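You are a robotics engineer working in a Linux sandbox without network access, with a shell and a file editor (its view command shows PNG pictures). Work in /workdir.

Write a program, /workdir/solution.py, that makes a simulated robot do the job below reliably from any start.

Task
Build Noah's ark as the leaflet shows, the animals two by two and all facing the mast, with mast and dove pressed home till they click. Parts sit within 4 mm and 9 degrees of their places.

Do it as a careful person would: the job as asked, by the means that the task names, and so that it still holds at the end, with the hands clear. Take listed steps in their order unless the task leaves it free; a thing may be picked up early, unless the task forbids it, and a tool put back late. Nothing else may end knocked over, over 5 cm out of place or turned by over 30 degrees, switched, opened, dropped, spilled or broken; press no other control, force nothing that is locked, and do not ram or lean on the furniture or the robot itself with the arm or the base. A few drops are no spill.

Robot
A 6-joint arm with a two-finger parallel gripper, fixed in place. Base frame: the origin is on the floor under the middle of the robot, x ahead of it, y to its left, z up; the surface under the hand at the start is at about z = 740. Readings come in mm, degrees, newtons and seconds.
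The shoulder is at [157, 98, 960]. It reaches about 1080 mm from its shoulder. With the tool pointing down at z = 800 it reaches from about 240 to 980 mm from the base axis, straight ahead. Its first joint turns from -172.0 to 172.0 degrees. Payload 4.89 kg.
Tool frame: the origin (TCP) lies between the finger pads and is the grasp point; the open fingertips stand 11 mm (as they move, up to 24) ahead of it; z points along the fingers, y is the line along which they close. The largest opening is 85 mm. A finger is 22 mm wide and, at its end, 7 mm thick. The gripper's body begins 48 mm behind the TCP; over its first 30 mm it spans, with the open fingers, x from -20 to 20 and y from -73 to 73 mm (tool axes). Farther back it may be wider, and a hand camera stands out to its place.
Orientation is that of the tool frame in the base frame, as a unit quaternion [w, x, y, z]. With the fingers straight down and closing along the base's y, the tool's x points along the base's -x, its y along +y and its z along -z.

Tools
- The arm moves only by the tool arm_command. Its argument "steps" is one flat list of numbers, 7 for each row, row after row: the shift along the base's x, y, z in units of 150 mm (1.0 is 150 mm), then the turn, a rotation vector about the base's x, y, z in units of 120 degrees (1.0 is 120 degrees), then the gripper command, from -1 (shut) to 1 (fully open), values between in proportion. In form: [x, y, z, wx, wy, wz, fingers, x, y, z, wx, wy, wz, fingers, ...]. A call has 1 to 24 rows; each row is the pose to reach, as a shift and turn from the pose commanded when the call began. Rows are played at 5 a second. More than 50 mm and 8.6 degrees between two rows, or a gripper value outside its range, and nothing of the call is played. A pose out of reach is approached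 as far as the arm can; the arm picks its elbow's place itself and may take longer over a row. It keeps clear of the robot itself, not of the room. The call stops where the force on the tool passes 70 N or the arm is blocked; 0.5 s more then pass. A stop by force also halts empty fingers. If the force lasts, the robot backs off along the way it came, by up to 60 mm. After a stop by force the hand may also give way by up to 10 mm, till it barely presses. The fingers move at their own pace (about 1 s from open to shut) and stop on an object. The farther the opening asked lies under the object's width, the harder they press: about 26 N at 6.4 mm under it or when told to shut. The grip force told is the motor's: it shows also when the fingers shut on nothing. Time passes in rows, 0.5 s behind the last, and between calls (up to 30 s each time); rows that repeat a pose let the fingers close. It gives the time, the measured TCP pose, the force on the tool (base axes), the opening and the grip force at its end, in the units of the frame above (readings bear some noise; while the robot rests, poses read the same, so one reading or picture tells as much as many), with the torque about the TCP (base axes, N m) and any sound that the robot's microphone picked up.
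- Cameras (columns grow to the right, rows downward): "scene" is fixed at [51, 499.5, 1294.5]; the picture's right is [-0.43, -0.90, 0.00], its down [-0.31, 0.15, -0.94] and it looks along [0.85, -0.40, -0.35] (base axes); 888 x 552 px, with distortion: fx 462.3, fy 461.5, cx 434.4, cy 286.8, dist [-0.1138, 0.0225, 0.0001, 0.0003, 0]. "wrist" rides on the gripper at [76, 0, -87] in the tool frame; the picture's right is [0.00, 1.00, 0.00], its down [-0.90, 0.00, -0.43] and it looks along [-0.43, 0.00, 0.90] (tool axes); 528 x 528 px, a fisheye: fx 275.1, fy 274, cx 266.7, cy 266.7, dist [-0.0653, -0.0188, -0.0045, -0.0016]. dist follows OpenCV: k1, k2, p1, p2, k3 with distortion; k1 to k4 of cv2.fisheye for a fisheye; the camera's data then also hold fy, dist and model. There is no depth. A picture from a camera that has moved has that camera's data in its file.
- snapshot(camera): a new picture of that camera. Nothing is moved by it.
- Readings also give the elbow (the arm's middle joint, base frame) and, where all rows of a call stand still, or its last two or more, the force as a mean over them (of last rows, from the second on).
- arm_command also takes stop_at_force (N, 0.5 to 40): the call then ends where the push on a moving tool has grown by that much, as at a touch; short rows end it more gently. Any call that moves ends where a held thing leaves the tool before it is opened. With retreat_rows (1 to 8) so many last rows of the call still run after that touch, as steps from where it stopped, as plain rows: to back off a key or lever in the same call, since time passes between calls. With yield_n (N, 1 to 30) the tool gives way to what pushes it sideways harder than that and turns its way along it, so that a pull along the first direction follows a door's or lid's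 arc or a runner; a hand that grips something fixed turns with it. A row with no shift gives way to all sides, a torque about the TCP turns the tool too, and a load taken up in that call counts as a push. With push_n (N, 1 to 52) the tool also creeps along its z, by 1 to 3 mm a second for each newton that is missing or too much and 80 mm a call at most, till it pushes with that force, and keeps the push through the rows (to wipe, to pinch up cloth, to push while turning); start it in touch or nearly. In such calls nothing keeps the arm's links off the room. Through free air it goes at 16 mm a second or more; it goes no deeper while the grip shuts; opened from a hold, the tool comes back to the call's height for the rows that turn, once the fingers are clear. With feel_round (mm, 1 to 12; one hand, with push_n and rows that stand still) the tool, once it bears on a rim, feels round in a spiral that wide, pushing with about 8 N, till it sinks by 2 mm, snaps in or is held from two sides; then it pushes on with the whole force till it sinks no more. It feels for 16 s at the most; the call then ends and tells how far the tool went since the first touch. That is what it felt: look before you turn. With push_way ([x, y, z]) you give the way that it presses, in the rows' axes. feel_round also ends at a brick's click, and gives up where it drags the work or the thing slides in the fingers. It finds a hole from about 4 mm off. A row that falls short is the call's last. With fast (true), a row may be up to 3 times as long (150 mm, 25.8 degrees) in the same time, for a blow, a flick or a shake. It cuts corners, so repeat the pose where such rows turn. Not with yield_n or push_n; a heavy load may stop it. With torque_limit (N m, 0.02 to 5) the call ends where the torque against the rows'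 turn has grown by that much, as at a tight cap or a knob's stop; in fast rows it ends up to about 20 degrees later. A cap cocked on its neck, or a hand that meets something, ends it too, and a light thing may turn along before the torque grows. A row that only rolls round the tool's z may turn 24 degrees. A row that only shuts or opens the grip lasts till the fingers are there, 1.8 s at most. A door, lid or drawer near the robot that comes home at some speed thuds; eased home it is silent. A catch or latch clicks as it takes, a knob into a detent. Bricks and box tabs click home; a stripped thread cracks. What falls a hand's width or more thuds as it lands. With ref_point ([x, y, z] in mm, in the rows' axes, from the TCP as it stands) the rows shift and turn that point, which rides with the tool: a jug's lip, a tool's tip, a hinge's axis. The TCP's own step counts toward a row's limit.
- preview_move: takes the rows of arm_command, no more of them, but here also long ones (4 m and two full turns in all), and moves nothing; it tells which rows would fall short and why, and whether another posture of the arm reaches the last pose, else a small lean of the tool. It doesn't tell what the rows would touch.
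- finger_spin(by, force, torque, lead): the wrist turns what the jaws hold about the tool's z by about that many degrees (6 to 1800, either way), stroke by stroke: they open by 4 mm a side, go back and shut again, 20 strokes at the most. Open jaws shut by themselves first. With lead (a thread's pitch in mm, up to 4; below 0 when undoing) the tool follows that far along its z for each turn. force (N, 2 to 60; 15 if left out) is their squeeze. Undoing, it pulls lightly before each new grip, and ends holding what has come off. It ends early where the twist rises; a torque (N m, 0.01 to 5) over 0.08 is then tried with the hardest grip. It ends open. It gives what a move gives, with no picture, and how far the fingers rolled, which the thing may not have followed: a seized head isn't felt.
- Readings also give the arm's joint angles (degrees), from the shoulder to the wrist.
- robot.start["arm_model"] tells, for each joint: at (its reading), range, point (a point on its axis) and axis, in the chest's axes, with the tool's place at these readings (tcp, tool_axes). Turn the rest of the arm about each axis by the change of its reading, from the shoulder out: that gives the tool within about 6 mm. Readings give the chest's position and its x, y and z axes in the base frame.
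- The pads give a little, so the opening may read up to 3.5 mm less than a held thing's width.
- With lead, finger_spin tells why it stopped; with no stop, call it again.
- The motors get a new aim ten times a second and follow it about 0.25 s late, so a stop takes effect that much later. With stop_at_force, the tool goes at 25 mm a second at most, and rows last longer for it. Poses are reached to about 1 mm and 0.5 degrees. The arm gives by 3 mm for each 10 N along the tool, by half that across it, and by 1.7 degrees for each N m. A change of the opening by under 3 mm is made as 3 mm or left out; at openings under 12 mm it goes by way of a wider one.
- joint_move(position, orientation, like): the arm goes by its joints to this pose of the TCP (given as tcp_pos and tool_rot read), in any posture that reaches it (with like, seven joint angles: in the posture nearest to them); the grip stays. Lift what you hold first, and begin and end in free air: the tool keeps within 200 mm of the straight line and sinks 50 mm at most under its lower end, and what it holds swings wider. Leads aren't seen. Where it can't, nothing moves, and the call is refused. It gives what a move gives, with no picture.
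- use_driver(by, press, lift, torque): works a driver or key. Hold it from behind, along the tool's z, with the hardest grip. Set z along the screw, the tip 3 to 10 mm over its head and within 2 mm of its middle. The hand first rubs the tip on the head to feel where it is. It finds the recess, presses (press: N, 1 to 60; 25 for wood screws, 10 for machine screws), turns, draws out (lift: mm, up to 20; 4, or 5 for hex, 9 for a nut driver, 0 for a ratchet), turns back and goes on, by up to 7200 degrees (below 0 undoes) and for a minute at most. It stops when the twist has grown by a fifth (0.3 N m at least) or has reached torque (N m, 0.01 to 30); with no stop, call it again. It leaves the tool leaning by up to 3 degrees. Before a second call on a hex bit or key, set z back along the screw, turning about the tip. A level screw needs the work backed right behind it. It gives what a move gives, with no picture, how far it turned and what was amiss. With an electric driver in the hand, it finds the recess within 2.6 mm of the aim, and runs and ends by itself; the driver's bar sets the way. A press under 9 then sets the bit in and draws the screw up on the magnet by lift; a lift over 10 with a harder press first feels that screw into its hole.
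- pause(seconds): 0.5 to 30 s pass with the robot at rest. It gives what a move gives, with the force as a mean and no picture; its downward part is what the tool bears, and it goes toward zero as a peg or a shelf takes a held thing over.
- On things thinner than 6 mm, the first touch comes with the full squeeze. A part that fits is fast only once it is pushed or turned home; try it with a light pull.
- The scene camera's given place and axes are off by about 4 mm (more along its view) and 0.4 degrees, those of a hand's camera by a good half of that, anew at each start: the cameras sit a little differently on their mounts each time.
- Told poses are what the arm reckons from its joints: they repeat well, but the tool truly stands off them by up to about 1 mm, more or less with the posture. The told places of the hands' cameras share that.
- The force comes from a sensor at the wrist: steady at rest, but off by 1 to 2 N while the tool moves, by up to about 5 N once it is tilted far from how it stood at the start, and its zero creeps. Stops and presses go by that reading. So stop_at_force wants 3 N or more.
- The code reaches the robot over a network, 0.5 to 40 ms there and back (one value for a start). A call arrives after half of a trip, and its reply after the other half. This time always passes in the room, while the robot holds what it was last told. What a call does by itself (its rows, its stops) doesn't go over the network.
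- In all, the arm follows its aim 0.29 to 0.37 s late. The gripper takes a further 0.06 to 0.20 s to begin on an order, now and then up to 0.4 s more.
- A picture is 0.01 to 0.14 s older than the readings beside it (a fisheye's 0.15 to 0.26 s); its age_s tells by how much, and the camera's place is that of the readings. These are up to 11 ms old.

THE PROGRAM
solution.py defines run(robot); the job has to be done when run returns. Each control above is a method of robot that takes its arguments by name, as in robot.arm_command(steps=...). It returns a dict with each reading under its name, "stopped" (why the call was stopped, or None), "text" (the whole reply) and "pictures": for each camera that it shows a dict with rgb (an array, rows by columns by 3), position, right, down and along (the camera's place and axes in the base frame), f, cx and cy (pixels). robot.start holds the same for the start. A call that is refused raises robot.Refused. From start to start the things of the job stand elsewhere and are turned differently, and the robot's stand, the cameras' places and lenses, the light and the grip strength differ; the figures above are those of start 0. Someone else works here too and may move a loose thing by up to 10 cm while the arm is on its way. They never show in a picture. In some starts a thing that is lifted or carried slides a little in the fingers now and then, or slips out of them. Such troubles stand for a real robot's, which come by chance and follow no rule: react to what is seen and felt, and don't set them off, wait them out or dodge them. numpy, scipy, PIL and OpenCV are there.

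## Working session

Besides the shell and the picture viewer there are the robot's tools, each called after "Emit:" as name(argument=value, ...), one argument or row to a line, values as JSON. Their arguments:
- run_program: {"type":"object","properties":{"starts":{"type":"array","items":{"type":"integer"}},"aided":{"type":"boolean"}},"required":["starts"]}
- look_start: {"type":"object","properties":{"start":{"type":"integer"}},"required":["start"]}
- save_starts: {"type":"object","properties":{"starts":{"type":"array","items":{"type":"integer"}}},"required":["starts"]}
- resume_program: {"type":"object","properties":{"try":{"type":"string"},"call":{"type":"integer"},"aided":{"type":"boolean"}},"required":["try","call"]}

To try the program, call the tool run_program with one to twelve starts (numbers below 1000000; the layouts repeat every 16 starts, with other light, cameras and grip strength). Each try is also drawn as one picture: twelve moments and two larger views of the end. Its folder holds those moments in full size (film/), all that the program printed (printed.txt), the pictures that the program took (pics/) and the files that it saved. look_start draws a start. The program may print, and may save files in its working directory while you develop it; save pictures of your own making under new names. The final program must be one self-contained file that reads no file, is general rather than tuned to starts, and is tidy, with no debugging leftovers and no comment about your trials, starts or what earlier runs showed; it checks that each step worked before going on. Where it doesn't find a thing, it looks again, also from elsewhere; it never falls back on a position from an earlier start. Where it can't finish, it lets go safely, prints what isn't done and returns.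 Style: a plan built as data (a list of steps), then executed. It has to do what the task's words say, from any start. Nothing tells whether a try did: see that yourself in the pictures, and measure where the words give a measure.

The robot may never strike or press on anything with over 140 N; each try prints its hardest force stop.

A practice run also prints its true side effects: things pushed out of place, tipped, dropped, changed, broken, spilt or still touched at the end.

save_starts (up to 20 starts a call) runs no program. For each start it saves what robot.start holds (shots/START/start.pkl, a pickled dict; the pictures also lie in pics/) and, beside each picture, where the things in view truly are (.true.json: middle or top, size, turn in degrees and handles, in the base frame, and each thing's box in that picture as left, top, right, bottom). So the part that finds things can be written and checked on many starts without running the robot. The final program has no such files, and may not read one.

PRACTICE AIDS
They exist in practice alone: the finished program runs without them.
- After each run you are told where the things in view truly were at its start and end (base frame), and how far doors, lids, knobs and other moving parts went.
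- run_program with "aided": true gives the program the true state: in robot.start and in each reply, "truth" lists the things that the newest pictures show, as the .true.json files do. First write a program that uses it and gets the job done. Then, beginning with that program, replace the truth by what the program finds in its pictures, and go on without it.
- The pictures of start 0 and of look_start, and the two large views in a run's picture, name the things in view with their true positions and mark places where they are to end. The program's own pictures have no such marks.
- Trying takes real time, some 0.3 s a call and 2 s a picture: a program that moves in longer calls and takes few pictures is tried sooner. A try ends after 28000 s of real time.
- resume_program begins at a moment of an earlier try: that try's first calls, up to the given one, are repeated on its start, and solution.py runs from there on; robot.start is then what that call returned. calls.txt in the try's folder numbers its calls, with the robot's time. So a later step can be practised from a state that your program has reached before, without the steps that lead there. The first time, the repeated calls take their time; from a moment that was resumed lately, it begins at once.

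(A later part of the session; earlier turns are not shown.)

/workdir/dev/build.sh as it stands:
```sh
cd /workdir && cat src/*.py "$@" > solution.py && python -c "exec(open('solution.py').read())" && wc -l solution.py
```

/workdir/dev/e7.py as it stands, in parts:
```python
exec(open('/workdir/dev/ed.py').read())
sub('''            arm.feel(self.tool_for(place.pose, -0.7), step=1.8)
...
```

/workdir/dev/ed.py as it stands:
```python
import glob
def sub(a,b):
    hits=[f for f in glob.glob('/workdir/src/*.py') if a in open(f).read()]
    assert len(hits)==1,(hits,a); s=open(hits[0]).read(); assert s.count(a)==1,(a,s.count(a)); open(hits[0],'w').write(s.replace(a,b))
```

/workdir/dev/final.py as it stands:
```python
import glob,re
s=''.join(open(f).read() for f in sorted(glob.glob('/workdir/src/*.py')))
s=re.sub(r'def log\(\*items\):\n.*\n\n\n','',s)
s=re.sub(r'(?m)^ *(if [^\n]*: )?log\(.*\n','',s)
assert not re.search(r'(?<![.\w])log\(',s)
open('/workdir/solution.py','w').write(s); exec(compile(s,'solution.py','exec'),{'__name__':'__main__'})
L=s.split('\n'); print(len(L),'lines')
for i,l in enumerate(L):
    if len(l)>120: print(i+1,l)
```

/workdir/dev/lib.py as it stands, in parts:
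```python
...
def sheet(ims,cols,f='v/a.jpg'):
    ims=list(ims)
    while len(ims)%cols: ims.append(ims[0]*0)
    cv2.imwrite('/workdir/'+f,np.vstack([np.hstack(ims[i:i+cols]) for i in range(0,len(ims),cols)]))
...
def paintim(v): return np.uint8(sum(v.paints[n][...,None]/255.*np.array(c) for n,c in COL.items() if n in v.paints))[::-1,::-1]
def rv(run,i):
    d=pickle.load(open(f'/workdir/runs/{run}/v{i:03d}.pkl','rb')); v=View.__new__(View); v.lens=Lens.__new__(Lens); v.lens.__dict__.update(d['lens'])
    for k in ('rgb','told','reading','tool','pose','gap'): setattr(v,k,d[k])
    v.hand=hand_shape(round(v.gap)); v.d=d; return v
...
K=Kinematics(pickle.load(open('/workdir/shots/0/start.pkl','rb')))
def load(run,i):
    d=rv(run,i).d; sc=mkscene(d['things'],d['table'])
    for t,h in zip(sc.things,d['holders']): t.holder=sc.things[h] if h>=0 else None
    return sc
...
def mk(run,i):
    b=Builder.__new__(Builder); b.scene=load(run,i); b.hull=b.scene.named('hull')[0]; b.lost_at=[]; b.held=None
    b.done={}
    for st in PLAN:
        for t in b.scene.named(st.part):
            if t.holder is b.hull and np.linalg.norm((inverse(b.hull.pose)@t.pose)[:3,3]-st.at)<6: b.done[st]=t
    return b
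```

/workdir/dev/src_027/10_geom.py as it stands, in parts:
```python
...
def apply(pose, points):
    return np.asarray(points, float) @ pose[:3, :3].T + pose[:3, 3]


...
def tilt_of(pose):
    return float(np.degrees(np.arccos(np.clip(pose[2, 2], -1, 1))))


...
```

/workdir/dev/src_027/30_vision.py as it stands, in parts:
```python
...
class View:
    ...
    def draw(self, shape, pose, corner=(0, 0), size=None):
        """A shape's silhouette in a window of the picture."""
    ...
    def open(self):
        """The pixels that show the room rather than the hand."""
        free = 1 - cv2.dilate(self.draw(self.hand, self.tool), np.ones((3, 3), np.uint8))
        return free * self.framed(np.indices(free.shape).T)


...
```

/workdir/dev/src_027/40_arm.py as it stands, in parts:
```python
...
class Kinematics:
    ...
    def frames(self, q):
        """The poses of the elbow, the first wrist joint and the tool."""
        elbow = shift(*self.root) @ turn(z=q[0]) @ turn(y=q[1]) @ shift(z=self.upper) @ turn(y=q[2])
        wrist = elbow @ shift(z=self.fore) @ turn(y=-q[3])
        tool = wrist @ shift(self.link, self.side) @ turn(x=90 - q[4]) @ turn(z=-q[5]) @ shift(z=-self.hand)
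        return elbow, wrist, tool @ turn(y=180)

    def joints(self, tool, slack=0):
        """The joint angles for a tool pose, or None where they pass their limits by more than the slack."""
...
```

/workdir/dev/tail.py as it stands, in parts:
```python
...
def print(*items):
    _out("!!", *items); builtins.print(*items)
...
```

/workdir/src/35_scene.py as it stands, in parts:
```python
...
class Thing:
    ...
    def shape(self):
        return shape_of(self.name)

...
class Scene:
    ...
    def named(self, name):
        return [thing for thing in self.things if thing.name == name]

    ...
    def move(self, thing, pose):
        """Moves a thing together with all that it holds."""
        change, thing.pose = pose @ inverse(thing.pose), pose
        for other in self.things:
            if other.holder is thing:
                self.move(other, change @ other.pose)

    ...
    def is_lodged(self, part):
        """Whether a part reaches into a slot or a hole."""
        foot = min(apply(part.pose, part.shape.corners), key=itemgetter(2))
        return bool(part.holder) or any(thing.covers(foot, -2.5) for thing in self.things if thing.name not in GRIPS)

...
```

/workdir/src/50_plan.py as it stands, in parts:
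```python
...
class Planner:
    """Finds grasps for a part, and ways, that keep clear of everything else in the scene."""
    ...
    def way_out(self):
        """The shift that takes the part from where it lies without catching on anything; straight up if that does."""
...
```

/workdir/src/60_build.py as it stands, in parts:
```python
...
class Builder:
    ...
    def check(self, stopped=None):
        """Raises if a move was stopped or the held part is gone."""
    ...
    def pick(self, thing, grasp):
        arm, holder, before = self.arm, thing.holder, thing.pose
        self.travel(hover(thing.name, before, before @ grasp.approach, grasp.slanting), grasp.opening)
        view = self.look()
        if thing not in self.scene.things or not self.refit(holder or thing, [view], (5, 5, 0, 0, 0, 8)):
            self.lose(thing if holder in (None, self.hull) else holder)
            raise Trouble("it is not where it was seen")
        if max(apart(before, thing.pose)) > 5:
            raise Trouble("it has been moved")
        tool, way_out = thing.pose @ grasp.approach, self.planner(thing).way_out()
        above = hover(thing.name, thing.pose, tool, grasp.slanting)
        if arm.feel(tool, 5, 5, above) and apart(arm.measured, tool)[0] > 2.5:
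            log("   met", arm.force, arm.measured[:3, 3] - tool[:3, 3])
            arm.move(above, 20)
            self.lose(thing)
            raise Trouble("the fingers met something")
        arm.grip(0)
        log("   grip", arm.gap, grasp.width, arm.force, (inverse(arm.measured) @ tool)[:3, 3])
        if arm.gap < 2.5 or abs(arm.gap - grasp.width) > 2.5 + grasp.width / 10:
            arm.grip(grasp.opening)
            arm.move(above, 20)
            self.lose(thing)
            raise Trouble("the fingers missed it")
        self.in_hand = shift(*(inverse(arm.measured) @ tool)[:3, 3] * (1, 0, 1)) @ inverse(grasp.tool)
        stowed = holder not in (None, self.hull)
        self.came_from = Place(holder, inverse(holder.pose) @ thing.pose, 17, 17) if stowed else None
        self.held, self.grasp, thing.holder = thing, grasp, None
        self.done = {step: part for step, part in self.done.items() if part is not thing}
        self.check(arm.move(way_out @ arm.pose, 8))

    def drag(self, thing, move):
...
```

```bash
cd /workdir && sed -n 228,262p runs/027_start69/log.txt | cut -c1-190; cat > dev/t1.py <<'E'
exec(open('/workdir/dev/lib.py').read())
run='027_start69'
for i in (95,96,97,98,99,100,101,102):
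    b=mk(run,i)
    for m in b.scene.named('giraffe'):
        if tilt_of(m.pose)>20:
            P=Planner(b.scene,K,m); print(i,'lodged',b.scene.is_lodged(m), min(apply(m.pose,m.shape.corners)[:,2]), P.way_out()[:3,3])
E
timeout 300 python dev/t1.py | cut -c1-200
```

```text
   refit giraffe [-0.16, -0.14, -0.04] [-0.18, 0.12, -0.06] 0.87
   placed giraffe [0.29, -0.44, 1.43] 0.34
lion t 1003.9 grasp [0.16, -18.21, 37.7] 43.5 3.79 [693.37, 225.71, 747.0] [0.0, -1.0, 0.0] False
#95    refit lion [-0.21, 0.0, -0.66] [0.0, 0.26, -0.0] 0.85
   grip 43.2 43.5 [-0.11, -0.42, 0.64] [-0.16, -0.03, 0.57]
#96    in hand 0.47 0.8 [0.67, 0.0, 2.59] [0.05, -2.27, -0.01] 0.86 False
lion t 1053.4 grasp [0.86, -18.93, 42.68] 43.5 10.59 [559.86, 324.76, 740.0] [0.0, 0.0, 1.0] False
#97    refit lion [-0.03, 0.0, -1.11] [0.0, 0.06, -0.0] 0.85
   grip 43.2 43.5 [-0.41, -0.6, 1.16] [0.19, 0.24, 0.19]
#98    in hand -1.61 0.82 [-1.34, -0.28, 1.34] [-0.1, -0.83, 0.17] 0.87 False
lion t 1082.4 grasp [-0.0, 0.0, 38.49] 14 0.0 [876.67, 293.81, 776.12] [0.0, 0.0, 1.0] True
#99    refit lion [0.68, 0.08, -0.0] [-0.0, -0.0, -0.61] 0.9
   grip 14.0 14 [-0.32, -0.23, 0.95] [0.01, -0.5, -0.35]
#100    in hand -5.96 0.82 [0.16, -0.09, -4.96] [0.02, 2.0, 0.16] 0.66 False
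   refit hull [0.47, -0.03, -0.0] [-0.0, -0.0, -0.03] 0.92
   feel 0 0 True [-0.1, -0.1, 1.2] [-0.31, 0.2, -0.25]
#101    refit lion [-0.76, 0.32, 0.0] [-0.22, 0.34, 0.05] 1.0
   placed lion [-0.62, 0.41, 0.0] 0.41
giraffe t 1107.4 grasp [-5.93, 0.0, 49.91] 14 16.43 [752.17, 173.75, 740.0] [0.0, 0.0, 1.0] False
#102    refit giraffe [0.17, -0.34, 0.81] [-0.08, -0.0, 0.02] 0.97
   grip 14.4 14 [-1.73, -0.89, 4.3] [-0.71, 0.49, 1.65]
STOP stopped in row 4: the held thing left the tool; the commanded pose is now the measured one 0.0 None
LOST giraffe [846.17, 296.1, 880.87]
!! giraffe: it is not in the fingers
#103 #104 #105   found giraffe [855.61, 241.92, 793.09] -112.16 [-0.0, -1.0, -0.0] 0.96
   refit hull [0.48, -0.53, 0.0] [0.0, 0.0, 0.16] 0.21
#106 #107 #108 #109 flat hull 0.69
hull again 0.85 [42.4, -6.54, -0.0]
   refit roof [2.61, 4.25, 16.46] [-3.13, 4.59, -2.7] 0.43
!! roof: it is out of place
LOST roof [797.33, 362.81, 844.35]
   refit giraffe [-0.97, 0.34, 0.1] [-0.1, 0.07, -0.46] 0.88
   placed giraffe [-0.62, -0.02, 1.54] 0.77
   refit lion [1.19, -1.98, 0.1] [-6.07, 0.11, -2.48] 0.39
!! lion: it is out of place
95 lodged True 776.5706444080251 [ 0.  0. 25.]
96 lodged True 776.5706444080251 [ 0.  0. 25.]
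97 lodged True 776.5706444080251 [ 0.  0. 25.]
98 lodged True 776.5706444080251 [ 0.  0. 25.]
99 lodged True 776.5706444080251 [ 0.  0. 25.]
100 lodged True 776.5706444080251 [ 0.  0. 25.]
101 lodged True 776.5706444080251 [ 0.  0. 25.]
102 lodged True 776.5706444080251 [ 0.  0. 25.]
```

```bash
cd /workdir && cat > dev/e1.py <<'E'
exec(open('/workdir/dev/ed.py').read())
sub('''        self.check(arm.move(way_out @ arm.pose, 8))
''','''        guard = {"stop_at_force": 4} if np.hypot(*way_out[:2, 3]) > 1 else {}
        self.check(arm.move(way_out @ arm.pose, 8, **guard))
''')
E
python dev/e1.py && python dev/final.py && sh dev/build.sh dev/tail.py dev/drop.py && python -c "import solution"
```

```text
2060 lines
2143 solution.py
```

Emit:
run_program(
  starts=[69,70,73,75,76,77],
  aided=true,
)

```text
start 69: the program ran to its end; ended at 2356 s after 1050 calls; force stops 0; side effects: none; picture: runs/028_start69/film.png
truly, at the start (base frame, mm): ark hull middle [754.0, 369.0, 763.0], turned -43.0 degrees; cabin gable middle [345.0, 428.0, 782.0], turned -45.0 degrees; cabin wall middle [384.0, 467.0, 764.0], turned -45.0 degrees; cabin gable middle [422.0, 506.0, 782.0], turned -45.0 degrees; cabin wall middle [461.0, 545.0, 764.0], turned -45.0 degrees; cabin roof middle [978.0, 147.0, 766.0], turned -36.0 degrees; wooden sheep middle [616.0, 251.0, 760.0], turned 92.0 degrees; wooden giraffe middle [587.0, 588.0, 782.0], turned 111.0 degrees; wooden lion middle [494.0, 412.0, 764.0], turned -3.0 degrees; wooden elephant middle [528.0, 254.0, 764.0], turned 32.0 degrees; wooden lion middle [670.0, 279.0, 764.0], turned -45.0 degrees; wooden elephant middle [700.0, 175.0, 764.0], turned -149.0 degrees; wooden sheep middle [887.0,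 -113.0, 760.0], turned -43.0 degrees; wooden giraffe middle [749.0, 127.0, 782.0], turned -24.0 degrees; blue peg doll middle [696.0, 114.0, 767.0], turned -113.0 degrees; purple peg doll middle [834.0, 128.0, 767.0], turned -6.0 degrees
truly, at the end (base frame, mm): ark hull middle [754.0, 368.0, 763.0], turned -42.0 degrees; cabin gable middle [781.0, 344.0, 813.0], turned 48.0 degrees; cabin wall middle [771.0, 387.0, 805.0], turned -42.0 degrees; cabin gable middle [727.0, 393.0, 813.0], turned 48.0 degrees; cabin wall middle [736.0, 350.0, 805.0], turned 138.0 degrees; cabin roof middle [755.0, 368.0, 843.0], turned 138.0 degrees; wooden sheep middle [669.0, 482.0, 796.0], turned -42.0 degrees; wooden giraffe middle [802.0, 288.0, 818.0], turned -42.0 degrees; wooden lion middle [857.0, 498.0, 750.0], turned -137.0 degrees; wooden elephant middle [708.0, 447.0, 800.0], turned -42.0 degrees; wooden lion middle [876.0, 294.0, 800.0], turned -42.0 degrees; wooden elephant middle [771.0, 175.0, 761.0], turned -99.0 degrees; wooden sheep middle [633.0, 443.0, 796.0], turned -42.0 degrees; wooden giraffe middle [839.0, 327.0, 818.0], turned -42.0 degrees; blue peg doll middle [601.0, 478.0, 803.0], turned -41.0 degrees; purple peg doll middle [629.0, 509.0, 803.0], turned -43.0 degrees
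Not in place: elephant, lion

start 70: the program ran to its end; ended at 1210 s after 620 calls; force stops 0; side effects: none; picture: runs/028_start70/film.png
truly, at the start (base frame, mm): ark hull middle [714.0, 467.0, 763.0], turned -45.0 degrees; cabin gable middle [338.0, 627.0, 782.0], turned -46.0 degrees; cabin wall middle [377.0, 665.0, 764.0], turned -46.0 degrees; cabin gable middle [417.0, 703.0, 782.0], turned -46.0 degrees; cabin wall middle [457.0, 741.0, 764.0], turned -46.0 degrees; cabin roof middle [1051.0, 141.0, 766.0], turned 156.0 degrees; wooden sheep middle [690.0, 659.0, 760.0], turned 76.0 degrees; wooden giraffe middle [499.0, 490.0, 782.0], turned 155.0 degrees; wooden lion middle [689.0, 202.0, 764.0], turned -39.0 degrees; wooden elephant middle [593.0, 333.0, 764.0], turned -49.0 degrees; wooden lion middle [613.0, 388.0, 764.0], turned 79.0 degrees; wooden elephant middle [933.0, 277.0, 764.0], turned -95.0 degrees; wooden sheep middle [651.0, 294.0, 760.0], turned 25.0 degrees; wooden giraffe middle [718.0, 254.0, 782.0], turned 173.0 degrees; blue peg doll middle [770.0, 132.0, 767.0], turned -54.0 degrees; purple peg doll middle [890.0, 208.0, 767.0], turned 130.0 degrees
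truly, at the end (base frame, mm): ark hull middle [714.0, 467.0, 763.0], turned -45.0 degrees; cabin wall middle [733.0, 484.0, 805.0], turned -45.0 degrees; cabin gable middle [689.0, 492.0, 813.0], turned 45.0 degrees; cabin wall middle [696.0, 447.0, 805.0], turned -45.0 degrees; cabin roof middle [713.0, 467.0, 844.0], turned -45.0 degrees; wooden sheep middle [634.0, 584.0, 796.0], turned -45.0 degrees; wooden giraffe middle [759.0, 383.0, 818.0], turned -45.0 degrees; wooden lion middle [795.0, 347.0, 800.0], turned -45.0 degrees; wooden elephant middle [633.0, 509.0, 800.0], turned -45.0 degrees; wooden lion middle [833.0, 386.0, 800.0], turned -45.0 degrees; wooden elephant middle [671.0, 548.0, 800.0], turned -45.0 degrees; wooden sheep middle [596.0, 546.0, 796.0], turned -45.0 degrees; wooden giraffe middle [797.0, 422.0, 818.0], turned -44.0 degrees; blue peg doll middle [568.0, 584.0, 803.0], turned -43.0 degrees; purple peg doll middle [596.0, 614.0, 803.0], turned -45.0 degrees; lookout ring middle [846.0, 334.0, 866.0], turned 128.0 degrees
The ark is built.

start 73: the program ran to its end; ended at 1404 s after 702 calls; force stops 0; side effects: none; picture: runs/028_start73/film.png
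truly, at the start (base frame, mm): ark hull middle [843.0, 64.0, 763.0], turned -87.0 degrees; cabin gable middle [687.0, 392.0, 782.0], turned -87.0 degrees; cabin wall middle [742.0, 396.0, 764.0], turned -87.0 degrees; cabin gable middle [797.0, 399.0, 782.0], turned -87.0 degrees; cabin wall middle [851.0, 402.0, 764.0], turned -87.0 degrees; cabin roof middle [856.0, -243.0, 766.0], turned -92.0 degrees; wooden sheep middle [697.0, 117.0, 760.0], turned -80.0 degrees; wooden giraffe middle [953.0, 229.0, 782.0], turned 82.0 degrees; wooden lion middle [616.0, -145.0, 764.0], turned -64.0 degrees; wooden elephant middle [711.0, 16.0, 764.0], turned -103.0 degrees; wooden lion middle [595.0, 265.0, 764.0], turned -103.0 degrees; wooden elephant middle [651.0, 129.0, 764.0], turned -87.0 degrees; wooden sheep middle [599.0, 90.0, 760.0], turned 172.0 degrees; wooden giraffe middle [710.0, 189.0, 782.0], turned -107.0 degrees; blue peg doll middle [698.0, -223.0, 767.0], turned 89.0 degrees; purple peg doll middle [690.0, -60.0, 767.0], turned 29.0 degrees
truly, at the end (base frame, mm): ark hull middle [843.0, 64.0, 763.0], turned -87.0 degrees; cabin gable middle [845.0, 28.0, 813.0], turned 4.0 degrees; cabin wall middle [869.0, 65.0, 805.0], turned -86.0 degrees; cabin gable middle [841.0, 100.0, 813.0], turned 4.0 degrees; cabin wall middle [817.0, 62.0, 805.0], turned -87.0 degrees; cabin roof middle [843.0, 63.0, 843.0], turned -86.0 degrees; wooden sheep middle [807.0, 202.0, 796.0], turned -87.0 degrees; wooden giraffe middle [876.0, -25.0, 818.0], turned -87.0 degrees; wooden lion middle [878.0, -75.0, 800.0], turned -86.0 degrees; wooden elephant middle [864.0, 152.0, 800.0], turned -86.0 degrees; wooden lion middle [824.0, -78.0, 800.0], turned -87.0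 degrees; wooden elephant middle [811.0, 149.0, 800.0], turned -87.0 degrees; wooden sheep middle [861.0, 204.0, 796.0], turned -87.0 degrees; wooden giraffe middle [821.0, -28.0, 818.0], turned -87.0 degrees; blue peg doll middle [810.0, 249.0, 803.0], turned -88.0 degrees; purple peg doll middle [852.0, 252.0, 803.0], turned -87.0 degrees
The ark is built.

start 75: the program ran to its end; ended at 2121 s after 1076 calls; force stops 0; side effects: ark elephant1 on the floor; picture: runs/028_start75/film.png
truly, at the start (base frame, mm): ark hull middle [660.0, 394.0, 763.0], turned -47.0 degrees; cabin gable middle [239.0, 544.0, 782.0], turned -53.0 degrees; cabin wall middle [283.0, 577.0, 764.0], turned -53.0 degrees; cabin gable middle [327.0, 610.0, 782.0], turned -53.0 degrees; cabin wall middle [371.0, 643.0, 764.0], turned -53.0 degrees; cabin roof middle [873.0, 140.0, 766.0], turned 132.0 degrees; wooden sheep middle [642.0, 197.0, 760.0], turned -144.0 degrees; wooden giraffe middle [495.0, 389.0, 782.0], turned -34.0 degrees; wooden lion middle [377.0, 385.0, 764.0], turned 49.0 degrees; wooden elephant middle [414.0, 347.0, 764.0], turned 12.0 degrees; wooden lion middle [497.0, 272.0, 764.0], turned 8.0 degrees; wooden elephant middle [374.0, 293.0, 764.0], turned 108.0 degrees; wooden sheep middle [572.0, 236.0, 760.0], turned 39.0 degrees; wooden giraffe middle [637.0, 111.0, 782.0], turned -151.0 degrees; blue peg doll middle [810.0, 12.0, 767.0], turned -123.0 degrees; purple peg doll middle [950.0, 34.0, 767.0], turned -130.0 degrees
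truly, at the end (base frame, mm): ark hull middle [659.0, 394.0, 763.0], turned -47.0 degrees; cabin gable middle [634.0, 422.0, 813.0], turned 43.0 degrees; cabin wall middle [678.0, 412.0, 805.0], turned -48.0 degrees; cabin gable middle [684.0, 368.0, 813.0], turned 43.0 degrees; cabin wall middle [640.0, 377.0, 805.0], turned -48.0 degrees; cabin roof middle [660.0, 394.0, 844.0], turned -47.0 degrees; wooden sheep middle [544.0, 479.0, 796.0], turned -47.0 degrees; wooden giraffe middle [700.0, 310.0, 818.0], turned -47.0 degrees; wooden lion middle [735.0, 273.0, 800.0], turned -47.0 degrees; wooden elephant middle [619.0, 477.0, 800.0], turned -47.0 degrees; wooden lion middle [774.0, 309.0, 800.0], turned -47.0 degrees; wooden sheep middle [584.0, 515.0, 796.0], turned -47.0 degrees; wooden giraffe middle [741.0, 347.0, 818.0], turned -47.0 degrees; blue peg doll middle [517.0, 516.0, 803.0], turned -46.0 degrees; purple peg doll middle [916.0, 76.0, 751.0], turned -142.0 degrees; lookout ring middle [785.0, 255.0, 901.0], turned 100.0 degrees
Not in place: elephant, purple doll, ring, dove

start 76: the program ran to its end; ended at 4611 s after 2362 calls; force stops 0; side effects: none; picture: runs/028_start76/film.png
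truly, at the start (base frame, mm): ark hull middle [650.0, 359.0, 763.0], turned -46.0 degrees; cabin gable middle [265.0, 547.0, 782.0], turned -68.0 degrees; cabin wall middle [316.0, 567.0, 764.0], turned -68.0 degrees; cabin gable middle [367.0, 588.0, 782.0], turned -68.0 degrees; cabin wall middle [418.0, 608.0, 764.0], turned -68.0 degrees; cabin roof middle [921.0, 166.0, 766.0], turned -23.0 degrees; wooden sheep middle [381.0, 379.0, 760.0], turned -129.0 degrees; wooden giraffe middle [491.0, 216.0, 782.0], turned 149.0 degrees; wooden lion middle [459.0, 377.0, 764.0], turned 85.0 degrees; wooden elephant middle [504.0, 311.0, 764.0], turned 88.0 degrees; wooden lion middle [683.0, 14.0, 764.0], turned 29.0 degrees; wooden elephant middle [540.0, 256.0, 764.0], turned 143.0 degrees; wooden sheep middle [698.0, 137.0, 760.0], turned 132.0 degrees; wooden giraffe middle [989.0, -25.0, 782.0], turned 128.0 degrees; blue peg doll middle [760.0, 46.0, 767.0], turned 100.0 degrees; purple peg doll middle [852.0, 82.0, 767.0], turned -63.0 degrees
truly, at the end (base frame, mm): ark hull middle [649.0, 359.0, 763.0], turned -46.0 degrees; cabin gable middle [624.0, 384.0, 813.0], turned -135.0 degrees; cabin wall middle [621.0, 158.0, 759.0], turned -60.0 degrees; cabin gable middle [674.0, 333.0, 813.0], turned 45.0 degrees; cabin wall middle [631.0, 340.0, 805.0], turned -46.0 degrees; cabin roof middle [921.0, 166.0, 766.0], turned -23.0 degrees; wooden sheep middle [533.0, 440.0, 796.0], turned -45.0 degrees; wooden giraffe middle [732.0, 313.0, 818.0], turned -46.0 degrees; wooden lion middle [767.0, 276.0, 800.0], turned -46.0 degrees; wooden elephant middle [569.0, 403.0, 800.0], turned -45.0 degrees; wooden lion middle [729.0, 239.0, 800.0], turned -46.0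 degrees; wooden elephant middle [608.0, 440.0, 800.0], turned -46.0 degrees; wooden sheep middle [571.0, 477.0, 796.0], turned -45.0 degrees; wooden giraffe middle [693.0, 276.0, 818.0], turned -46.0 degrees; blue peg doll middle [504.0, 477.0, 803.0], turned -44.0 degrees; purple peg doll middle [533.0, 507.0, 803.0], turned -45.0 degrees
Not in place: wall, roof

start 77: the program ran to its end; ended at 1955 s after 980 calls; force stops 0; side effects: none; picture: runs/028_start77/film.png
truly, at the start (base frame, mm): ark hull middle [792.0, 399.0, 763.0], turned -46.0 degrees; cabin gable middle [386.0, 537.0, 782.0], turned -47.0 degrees; cabin wall middle [426.0, 574.0, 764.0], turned -47.0 degrees; cabin gable middle [466.0, 612.0, 782.0], turned -47.0 degrees; cabin wall middle [506.0, 649.0, 764.0], turned -47.0 degrees; cabin roof middle [1102.0, 58.0, 766.0], turned 5.0 degrees; wooden sheep middle [566.0, 267.0, 760.0], turned -54.0 degrees; wooden giraffe middle [626.0, 332.0, 782.0], turned -108.0 degrees; wooden lion middle [757.0, 258.0, 764.0], turned -60.0 degrees; wooden elephant middle [707.0, 140.0, 764.0], turned 137.0 degrees; wooden lion middle [651.0, 216.0, 764.0], turned 98.0 degrees; wooden elephant middle [687.0, 268.0, 764.0], turned 34.0 degrees; wooden sheep middle [591.0, 444.0, 760.0], turned 113.0 degrees; wooden giraffe middle [815.0, 82.0, 782.0], turned -24.0 degrees; blue peg doll middle [959.0, 184.0, 767.0], turned -171.0 degrees; purple peg doll middle [914.0, 103.0, 767.0], turned 0.0 degrees
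truly, at the end (base frame, mm): ark hull middle [793.0, 400.0, 763.0], turned -46.0 degrees; cabin gable middle [767.0, 426.0, 813.0], turned 44.0 degrees; cabin wall middle [811.0, 419.0, 805.0], turned -46.0 degrees; cabin wall middle [774.0, 383.0, 805.0], turned -46.0 degrees; cabin roof middle [793.0, 400.0, 843.0], turned -46.0 degrees; wooden sheep middle [676.0, 482.0, 796.0], turned -46.0 degrees; wooden giraffe middle [875.0, 353.0, 818.0], turned -45.0 degrees; wooden lion middle [909.0, 317.0, 800.0], turned -46.0 degrees; wooden elephant middle [712.0, 444.0, 800.0], turned -46.0 degrees; wooden lion middle [871.0, 280.0, 800.0], turned -46.0 degrees; wooden elephant middle [751.0, 482.0, 800.0], turned -45.0 degrees; wooden sheep middle [715.0, 519.0, 796.0], turned -46.0 degrees; wooden giraffe middle [836.0, 317.0, 818.0], turned -46.0 degrees; blue peg doll middle [647.0, 520.0, 803.0], turned -42.0 degrees; purple peg doll middle [677.0, 549.0, 803.0], turned -46.0 degrees; lookout ring middle [923.0, 265.0, 866.0], turned 134.0 degrees
The ark is built.
```

```bash
cd /workdir; cat dev/dr.py | head -30; timeout 60 python dev/dr.py 028 | cut -c1-260 | head -70
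```

```text
# per-episode digest of a run's logs: only episodes with troubles; successful recoveries are one line
import sys,glob,re
def short(l):
    l=re.sub(r'(-?\d+\.\d+)',lambda m:(str(round(float(m[1]))) if abs(float(m[1]))>=3 else ('%.2g'%(float(m[1])+0.0))),l)
    l=l.replace(', ',',').replace('-0,','0,').replace('-0]','0]')
    m=re.match(r'(.*) t \S+ grasp \S+ (\S+) (\S+) (\S+) (\S+) (True|False)',l)
    if m: l=f"{m[1].split('#')[0]}:w{m[2]}c{m[3]}->"+('SEAT' if m[6]=='True' else m[4]+m[5])
    l=re.sub(r'(#\d+ )(#\d+ )+',r'\1.. ',l)
    return ' '.join(l.split())
good=bad=0
for f in sorted(glob.glob(f'/workdir/runs/{sys.argv[1]}*/log.txt')):
    print('==',f.split('/')[-2]); ep=[]; ok=[]
    L=open(f).read().split('\n'); L=L[next((i for i,l in enumerate(L) if ' t ' in l),0):]
    def flush(done):
        global good,bad
        tr=[l for l in ep if '!!' in l]
        if tr and done and len(tr)==1 and len(sys.argv)<3: ok.append(tr[0].split('!! ')[1].split(':')[0]+('' if any('DROPPED' in l for l in ep) else '*')); good+=1
        elif tr:
            good+=done; bad+=not done
            out=[]
            for l in ep:
                v=re.match(r'(#\d+ )+',l); b=l[v.end():] if v else l
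                if re.match(r'   (grip|feel|refit|pushed|ease|eyes|heard|in hand)|  stowed|flat|DROPPED',b) or 'not in the fingers' in b:
                    if v: out.append(short(v[0]))
                else: out.append(short(l))
            print('OK ' if done else 'FAIL ',' | '.join(out)[:1500])
        ep.clear()
    for l in L:
        ep.append(l)
        if 'no way to grasp' in l or 'not to be found' in l or 'Not in place' in l and len([x for x in ep if '!!' in x])>1: flush(False)
== 028_start69
OK  elephant:w14c0->SEAT | #58 | LOST elephant [696,209,886] | #59 .. found elephant [772,175,761] -99 [-1,0,-0.07] 0.86 | elephant:w47c9->[316,573,747][0,1,0] | #62 LOST elephant [772,175,761] | !! elephant: it is not where it was seen | #63 .. found elephant
FAIL  lion:w14c0->SEAT | #138 | LOST lion [852,316,921] | :w14c0->SEAT | #142 | #143 | #144 | placed lion [0.26,0.32,0] 0.1 | #145 .. LOST elephant [771,175,761] | #154 .. found elephant [771,175,761] -99 [-1,0,-0.07] 0.81 | !! lion: it is not to be found
recovered: gable wall wall* giraffe elephant* elephant* elephant* elephant* elephant* elephant* elephant* elephant* elephant* elephant* elephant* elephant* elephant* elephant* elephant* elephant* elephant* elephant* sheep sheep mast ring rainbow
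== 028_start70
recovered: gable giraffe sheep* sheep purple doll dove
== 028_start73
recovered: wall roof elephant lion lion sheep blue doll mast dove
== 028_start75
FAIL  elephant:w14c0->SEAT | #68 | LOST elephant [373,293,916] | :w14c0->SEAT | #72 | #73 | #74 | placed elephant [-1,-0.37,0.02] 1.7 | #75 .. !! elephant: it is not to be found
OK  #106 | #107 | purple doll:w20c0->SEAT | #108 | LOST purple doll [920,153,874] | #109 .. found purple doll [916,76,750] -52 [1,0,0] 0.95 | purple doll:w20c8->[635,165,740][0,0,1] | #112 | met [0.5,1.3,-0.8] [1.3,3,51] | LOST purple doll [916,77,750] | !! pu
FAIL  ring:w31c0->SEAT | #201 | LOST ring [786,257,957] | #202 .. !! ring: it is not to be found
recovered: gable wall wall roof giraffe lion sheep mast rainbow
== 028_start76
OK  wall:w6c0->SEAT | #36 | LOST wall [668,378,883] | #37 .. | found wall [657,388,821] 135 [0.31,0,0.95] 0.94 | placed gable [4,-0.64,1.2] 8 | !! gable: it is out of place | LOST gable [678,330,814] | !! gable: it is out of place | LOST gable [625,385,813] | 
OK  wall:w6c10->[370,445,740][0,0,1] | #55 | LOST wall [416,607,765] | !! wall: the fingers missed it | #56 .. | wall:w6c0->SEAT | #59 | #60 | sounded 16 | #61 | sounded 1.1 | #62 | sounded 0.03 | #63 | sounded -0.11 | #64 | sounded 0.05 | #65 | sounded -0.15 
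recovered: gable wall* giraffe giraffe giraffe* elephant elephant blue doll
== 028_start77
OK  gable:w6c0->SEAT | #25 LOST gable [510,465,777] | !! gable: it is not where it was seen | #26 .. | found gable [542,447,743] 60 [0,1,0] 0.96 | gable:w76c14->[495,450,740][0,0,1] | #29 | #30 | gable:w6c0->SEAT | #31 | LOST gable [768,425,841] | #32 .. | fou
OK  lion:w14c2.9->SEAT | #76 | LOST lion [652,209,915] | #77 .. found lion [660,284,747] 153 [0,1,0] 0.95 | lion:w48c3->[667,290,747][0,1,0] | #80 | STOP stopped in row 6: the held thing left the tool; the commanded pose is now the measured one 24 None | LOST 
OK  #106 | #107 | #108 | #109 | #110 | purple doll:w20c0->SEAT | #111 | LOST purple doll [837,252,931] | #112 .. found purple doll [873,117,750] 18 [1,0,0] 0.92 | purple doll:w19c9->[760,190,740][0,0,1] | #115 | #116 | #117 | #118 | #119 | #120 | #121 | purple
OK  ring:w31c15->[785,170,740][0,0,1] | #153 | #154 | STOP stopped in row 3: the arm was blocked; the commanded pose is now the measured one 40 None | !! ring: stopped in row 3: the arm was blocked; the commanded pose is now the measured one | ring:w31c1.5->SE
recovered: gable giraffe sheep dove
71 3
```

```bash
cd /workdir && cat > dev/t1.py <<'E'
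exec(open('/workdir/dev/lib.py').read())
def full(run,i,names=None,size=440):
    v=rv(run,i); sc=load(run,i); im=v.rgb[:,:,::-1].copy()
    for t in sc.things:
        if names is None or t.name in names:
            m=v.draw(t.shape,t.pose); cs,_=cv2.findContours(m,cv2.RETR_EXTERNAL,cv2.CHAIN_APPROX_NONE); cv2.drawContours(im,cs,-1,(0,0,255),1)
    return cv2.resize(im[::-1,::-1],(size,size),interpolation=cv2.INTER_AREA)
sheet([full('028_start69',62,['elephant']),cv2.resize(paintim(rv('028_start69',62)),(440,440)),full('028_start69',139,['board']),full('028_start69',141,['board']),
 full('028_start75',110),full('028_start75',112),full('028_start75',202,['mast']),full('028_start75',203,['mast'])],4)
E
sed -n '2,7p' dev/t1.py >> dev/lib.py; timeout 100 python dev/t1.py; grep -n -A22 "LOST purple doll \[92" runs/028_start75/log.txt | cut -c1-170
```

```text
(no output)
```

View /workdir/v/a.jpg

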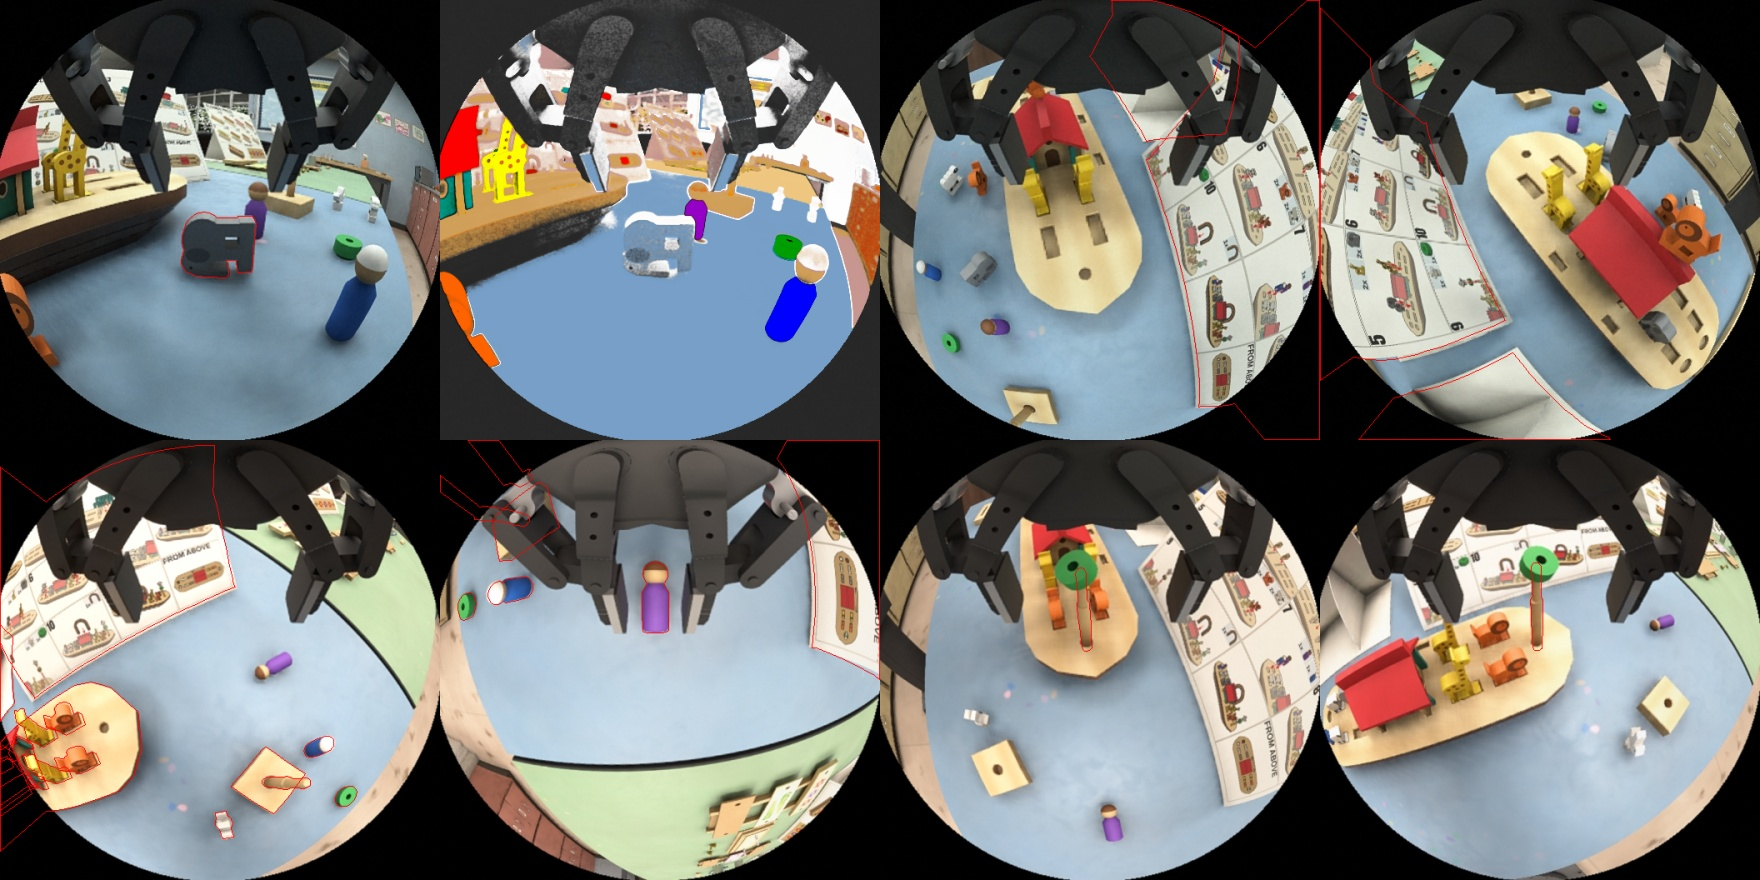

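```bash
cd /workdir && grep -n -A6 "#109 #110" runs/028_start75/log.txt | cut -c1-170; sed -n '/^def board_shape/,/^def /p' src/20_parts.py; cat > dev/t1.py <<'E'
exec(open('/workdir/dev/lib.py').read())
for run,i in (('028_start75',112),('028_start77',154)):
    v=rv(run,i); sc=load(run,i); q=K.joints(v.tool,20); print(q, v.tool); e,w,t=K.frames(q)
    pts=np.concatenate([apply(b.pose,b.shape.skin) for b in sc.things])
    own=np.concatenate([[b.name]*len(b.shape.skin) for b in sc.things])
    ch=[e[:3,3],w[:3,3],apply(w,(0,K.side,0)),apply(w,(K.link,K.side,0)),t[:3,3]]
    print(K.side,K.link,K.hand,K.fore)
    for a,b in zip(ch,ch[1:]):
        d,j=cKDTree(pts).query(np.linspace(a,b,20)); print(a,b,d.min(),own[j[d.argmin()]])
E
timeout 100 python dev/t1.py; grep -n -B5 -A8 "was blocked" runs/028_start77/log.txt | cut -c1-150 | head -24
```

```text
275:#109 #110 #111   found purple doll [916.24, 76.22, 750.14] -51.56 [1.0, 0.0, 0.0] 0.95
276-   refit hull [-0.59, -0.92, -0.0] [-0.0, 0.0, -0.05] 0.99
277-purple doll t 1113.3 grasp [16.49, 0.0, 31.42] 20.5 7.62 [635.0, 165.0, 740.0] [0.0, 0.0, 1.0] False
278-#112    refit purple doll [0.0, 0.05, 0.75] [0.35, 0.0, 0.0] 0.94
279-   met [0.5, 1.3, -0.8] [1.31, 3.29, 51.07]
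280-LOST purple doll [915.68, 76.73, 750.14]
281-!! purple doll: the fingers met something
def board_shape():
    """The room that a leaflet's easel may take up behind the middle of its near edge."""
    return Shape(prism([(0, 0), (5, 2), (70, 170), (65, 270), (135, 270), (200, 0)], 0, -210, 210), spacing=9)


def animal(outlines, paint):
[   6.03   60.14   67.95  156.51  126.78 -132.01] [[  0.44  -0.78   0.44 913.71]
 [ -0.55  -0.62  -0.56  79.27]
 [  0.71  -0.    -0.7  806.88]
 [  0.     0.     0.     1.  ]]
134.00140000000002 100.04072999999994 242.05619999999988 392.07115106468217
[ 426.44   38.8  1171.66] [733.31  71.2  929.79] 65.88827126745613 mast
[733.31  71.2  929.79] [719.24 204.46 929.79] 65.88827126745613 mast
[719.24 204.46 929.79] [806.74 213.7  977.4 ] 115.41379767077532 giraffe
[806.74 213.7  977.4 ] [913.71  79.27 806.88] 46.50833060906862 purple doll
[  13.97   53.62   98.77  196.95  124.15 -150.5 ] [[  0.51  -0.5    0.7  774.25]
 [ -0.29  -0.87  -0.4  175.9 ]
 [  0.81   0.    -0.59 792.13]
 [  0.     0.     0.     1.  ]]
134.00140000000002 100.04072999999994 242.05619999999988 392.07115106468217
[ 391.94   82.71 1212.15] [568.24 126.57 864.71] 222.38225774499776 ring
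[568.24 126.57 864.71] [535.89 256.6  864.71] 222.38225774499776 ring
[535.89 256.6  864.71] [605.07 273.82 934.89] 211.4307040579685 roof
[605.07 273.82 934.89] [774.25 175.9  792.13] 11.077458017368718 ring
377-   placed mast [0.37, -0.05, 0.0] 0.39
378-ring t 1585.8 grasp [11.79, 0.0, 27.22] 31 15.2 [785.0, 170.0, 740.0] [0.0, 0.0, 1.0] False
379-#153    refit ring [0.0, 0.54, -3.62] [2.05, 0.0, 0.0] 0.87
380-   grip 31.5 31 [-1.37, 0.09, -0.64] [0.17, -0.22, 0.25]
381-#154    in hand -1.7 0.78 [0.98, -0.23, 4.44] [-0.04, 7.19, -0.04] 0.88 False
382:STOP stopped in row 3: the arm was blocked; the commanded pose is now the measured one 40.0 None
383:!! ring: stopped in row 3: the arm was blocked; the commanded pose is now the measured one
384-ring t 1618.1 grasp [-2.84, 0.0, 28.93] 31 1.5 [921.45, 263.68, 858.01] [0.0, 0.0, 1.0] True
385-#155    refit ring [2.37, -0.46, -0.0] [-0.0, 0.0, 0.0] 0.91
386-   grip 31.5 31 [-0.11, 1.27, -0.62] [-0.55, -0.81, -0.01]
387-   heard thud 1
388-DROPPED ring 14 36
389-LOST ring [841.64, 208.57, 956.89]
390-!! ring: it is not in the fingers
391-#156 #157 #158   found ring [887.38, 118.95, 748.0] -179.33 [-0.0, 0.0, -1.0] 0.99
```

```bash
cd /workdir && timeout 60 python dev/dr.py 028_start76 | sed -n 2p | cut -c1-1500;  grep -n -A22 "^#59 " runs/028_start76/log.txt | cut -c1-150; grep -c "does not go home" runs/028_start76/log.txt
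```

```text
OK  wall:w6c0->SEAT | #36 | LOST wall [668,378,883] | #37 .. | found wall [657,388,821] 135 [0.31,0,0.95] 0.94 | placed gable [4,-0.64,1.2] 8 | !! gable: it is out of place | LOST gable [678,330,814] | !! gable: it is out of place | LOST gable [625,385,813] | #40 .. | found gable [678,330,814] 44 [0,0.14,0.99] 0.8 | found gable [621,388,814] 44 [0,-0.14,0.99] 0.74 | wall:w6c10->[315,720,740][0,0,1] | #43 | #44 | placed gable [4,-0.6,1.2] 8
151:#59    refit wall [-0.18, -0.68, 0.0] [0.0, -0.0, 0.31] 0.97
152-   grip 5.9 6 [0.22, 0.38, -0.35] [0.26, 0.17, 0.16]
153-#60    in hand -10.22 0.65 [-8.5, 0.24, -2.44] [0.05, -21.16, 0.12] 0.93 True
154-   refit hull [-0.04, -0.72, 0.0] [-0.0, -0.0, -0.01] 0.91
155-   feel 0 0 True [0.2, 0.6, -1.6] [-0.31, 0.25, 34.75]
156-   pushed 8 [-1.9, 0.1, 7.1] [661.3, 385.8, 860.1] None
157-   pushed 1.5 [0.2, 0.1, 1.7] [661.0, 385.9, 860.1] None
158-   ease [0.49, 0.3, 1.96] [-2.2, 0.33, 30.53] [-0.91, -1.0, 0.39]
159-   pushed 8 [0.7, 2.5, 8.6] [660.5, 386.4, 859.8] None
160-   pushed 1.5 [1.0, 0.8, 0.0] [660.7, 385.5, 860.1] None
161-   ease [1.03, 0.99, 2.32] [-2.06, -0.33, 30.54] [-1.06, -0.95, -0.0]
162-   sounded 16.22
163-#61    in hand 0.98 0.33 [3.78, -0.16, 2.14] [0.16, 2.35, 0.43] 0.34 False
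164-   refit hull [-0.78, 0.19, 0.0] [0.0, 0.0, 0.01] 0.89
165-   feel 0 0 True [0.6, 0.6, -1.5] [-0.78, -0.08, 27.38]
166-   pushed 8 [-1.1, 0.9, 5.1] [663.5, 383.8, 862.1] None
167-   pushed 1.5 [-0.2, 0.9, 1.7] [663.2, 383.5, 862.3] None
168-   ease [-0.1, 1.25, 2.15] [-0.55, -0.23, 16.17] [0.56, 0.76, -0.11]
169-   pushed 8 [0.2, 1.4, 8.4] [661.9, 384.9, 861.2] None
170-   pushed 1.5 [0.7, 0.9, 1.2] [661.7, 384.7, 861.6] None
171-   ease [0.58, 1.25, 2.46] [-2.12, -0.34, 15.51] [0.37, 0.49, 0.27]
172-   sounded 1.08
173-#62    in hand -6.41 0.26 [-1.9, -0.29, 7.26] [-0.02, 27.51, 0.31] 0.31 False
15
```

```bash
cd /workdir && awk 'NR>=88 && NR<=150' runs/028_start76/log.txt | grep -v -E "pushed|stowed|refit (rack|hull)" | cut -c1-135 | head -50;  cat > dev/t1.py <<'E'
exec(open('/workdir/dev/lib.py').read())
r='028_start76'
for i in (41,50,56,60,70):
    print(i,[(t['name'][6:],t['centre'],t['yaw'],t['tilt']) for t in rv(r,i).d['truth2'] if 'gable' in t['name'] or 'wall' in t['name']])
sheet([full(r,41,['x']),full(r,46,['x']),full(r,60,['wall']),full(r,72,['wall'])],4)
E
timeout 100 python dev/t1.py | cut -c1-300
```

```text
  found wall [657.25, 388.05, 820.93] 135.12 [0.31, 0.0, 0.95] 0.94
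   refit gable [-1.11, 0.75, 1.53] [8.49, 0.37, 0.58] 0.83
   placed gable [4.49, -0.64, 1.16] 8.01
!! gable: it is out of place
LOST gable [677.85, 329.86, 814.1]
   refit gable [0.54, -6.08, 4.11] [-14.04, -1.08, 2.45] 0.57
!! gable: it is out of place
LOST gable [625.41, 384.73, 812.87]
  found gable [677.71, 329.86, 814.14] 44.42 [-0.0, 0.14, 0.99] 0.8
  found gable [621.24, 388.08, 814.03] 44.28 [0.0, -0.14, 0.99] 0.74
wall t 408.7 grasp [43.06, 0.0, 44.13] 6 10.25 [315.0, 720.0, 740.0] [0.0, 0.0, 1.0] False
   grip 5.9 6 [0.27, 0.38, 0.6] [0.3, 0.07, -0.37]
#44    in hand 1.09 0.96 [1.1, 0.18, 0.36] [0.0, 0.24, 0.39] 0.99 False
   placed gable [4.43, -0.6, 1.21] 8.05
gable t 473.7 grasp [-0.0, 0.0, 60.44] 6 0.0 [675.07, 333.44, 776.03] [0.0, -0.0, 1.0] True
#45    refit gable [0.26, -0.24, 0.04] [-0.0, 0.05, 0.38] 0.87
   grip 5.9 6 [-0.85, 0.77, -0.38] [-0.08, -0.11, -0.37]
#46    in hand 0.94 0.83 [1.14, 0.19, 3.57] [0.0, 0.96, 0.11] 0.82 False
   feel 0 0 True [-0.9, -0.4, 0.5] [-0.37, -0.04, 6.6]
   ease [-0.3, 0.34, 2.08] [-2.25, -0.08, 3.51] [-0.09, 0.01, 0.05]
   ease [0.13, -0.38, 1.98] [-2.1, -0.09, 3.31] [0.29, 0.29, 0.05]
#47    refit gable [0.33, -0.47, 0.0] [-0.28, 0.18, 0.05] 0.77
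   placed gable [0.29, 0.45, -0.0] 0.34
   placed gable [-4.71, -0.34, 1.16] 8.02
gable t 509.1 grasp [-3.0, 0.0, 62.19] 6 1.5 [624.81, 384.95, 775.97] [0.0, -0.0, 1.0] True
#48    refit gable [1.39, 0.07, 0.01] [0.0, -0.06, 0.41] 0.86
   grip 5.9 6 [-0.56, 0.54, -0.45] [0.35, 0.03, -0.66]
#49    in hand 0.03 0.89 [-0.37, 0.3, -0.26] [0.09, 0.55, 0.05] 0.91 False
   feel 0 0 True [-0.3, 0.5, 0.6] [0.08, 0.24, 0.91]
#50    refit gable [0.2, -1.35, 0.01] [-0.94, 0.44, 0.43] 0.96
   placed gable [0.74, 0.48, -0.0] 1.13
wall t 529.7 grasp [-0.0, 0.0, 44.44] 6 0.0 [668.69, 377.6, 786.01] [0.0, 0.0, 1.0] True
#51    refit wall [0.56, -1.15, -0.18] [-0.23, -0.0, -0.72] 0.48
LOST wall [657.25, 388.05, 820.93]
!! wall: it is not where it was seen
   refit gable [-1.0, 0.39, 1.22] [0.28, 0.01, 0.09] 0.84
   placed gable [0.08, -0.54, 1.22] 0.24
   refit gable [-0.31, 0.9, 1.24] [0.47, -0.44, 0.05] 0.77
   placed gable [0.13, -0.11, 1.23] 0.67
wall t 548.9 grasp [-43.06, 0.0, 44.13] 6 10.25 [370.0, 445.0, 740.0] [0.0, 0.0, 1.0] False
   grip 0.0 6 [0.67, 1.13, -1.71] [0.19, 0.0, -0.42]
LOST wall [416.09, 607.42, 764.57]
!! wall: the fingers missed it
wall t 582.5 grasp [-0.0, 0.0, 44.44] 6 0.0 [669.5, 377.62, 786.01] [0.0, 0.0, 1.0] True
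41 [('gable', [622.0, 387.0, 813.0], -136.0, 8), ('wall', [657.0, 388.0, 820.0], -45.0, 18), ('gable', [678.0, 329.0, 813.0], 44.0, 8), ('wall', [418.0, 608.0, 764.0], -68.0, 0)]
50 [('gable', [625.0, 385.0, 813.0], -135.0, 0), ('wall', [615.0, 433.0, 829.0], -46.0, 74), ('gable', [675.0, 333.0, 813.0], 44.0, 0), ('wall', [316.0, 720.0, 759.0], -150.0, 0)]
56 [('gable', [625.0, 385.0, 813.0], -135.0, 0), ('wall', [615.0, 433.0, 829.0], -46.0, 74), ('gable', [675.0, 333.0, 813.0], 44.0, 0), ('wall', [316.0, 720.0, 759.0], -150.0, 0)]
60 [('gable', [625.0, 385.0, 813.0], -135.0, 0), ('wall', [613.0, 433.0, 830.0], -53.0, 75), ('gable', [675.0, 333.0, 813.0], 44.0, 0), ('wall', [670.0, 377.0, 874.0], -46.0, 23)]
70 [('gable', [625.0, 384.0, 813.0], -135.0, 0), ('wall', [614.0, 433.0, 829.0], -46.0, 73), ('gable', [679.0, 330.0, 813.0], 44.0, 8), ('wall', [625.0, 568.0, 759.0], 150.0, 0)]
```

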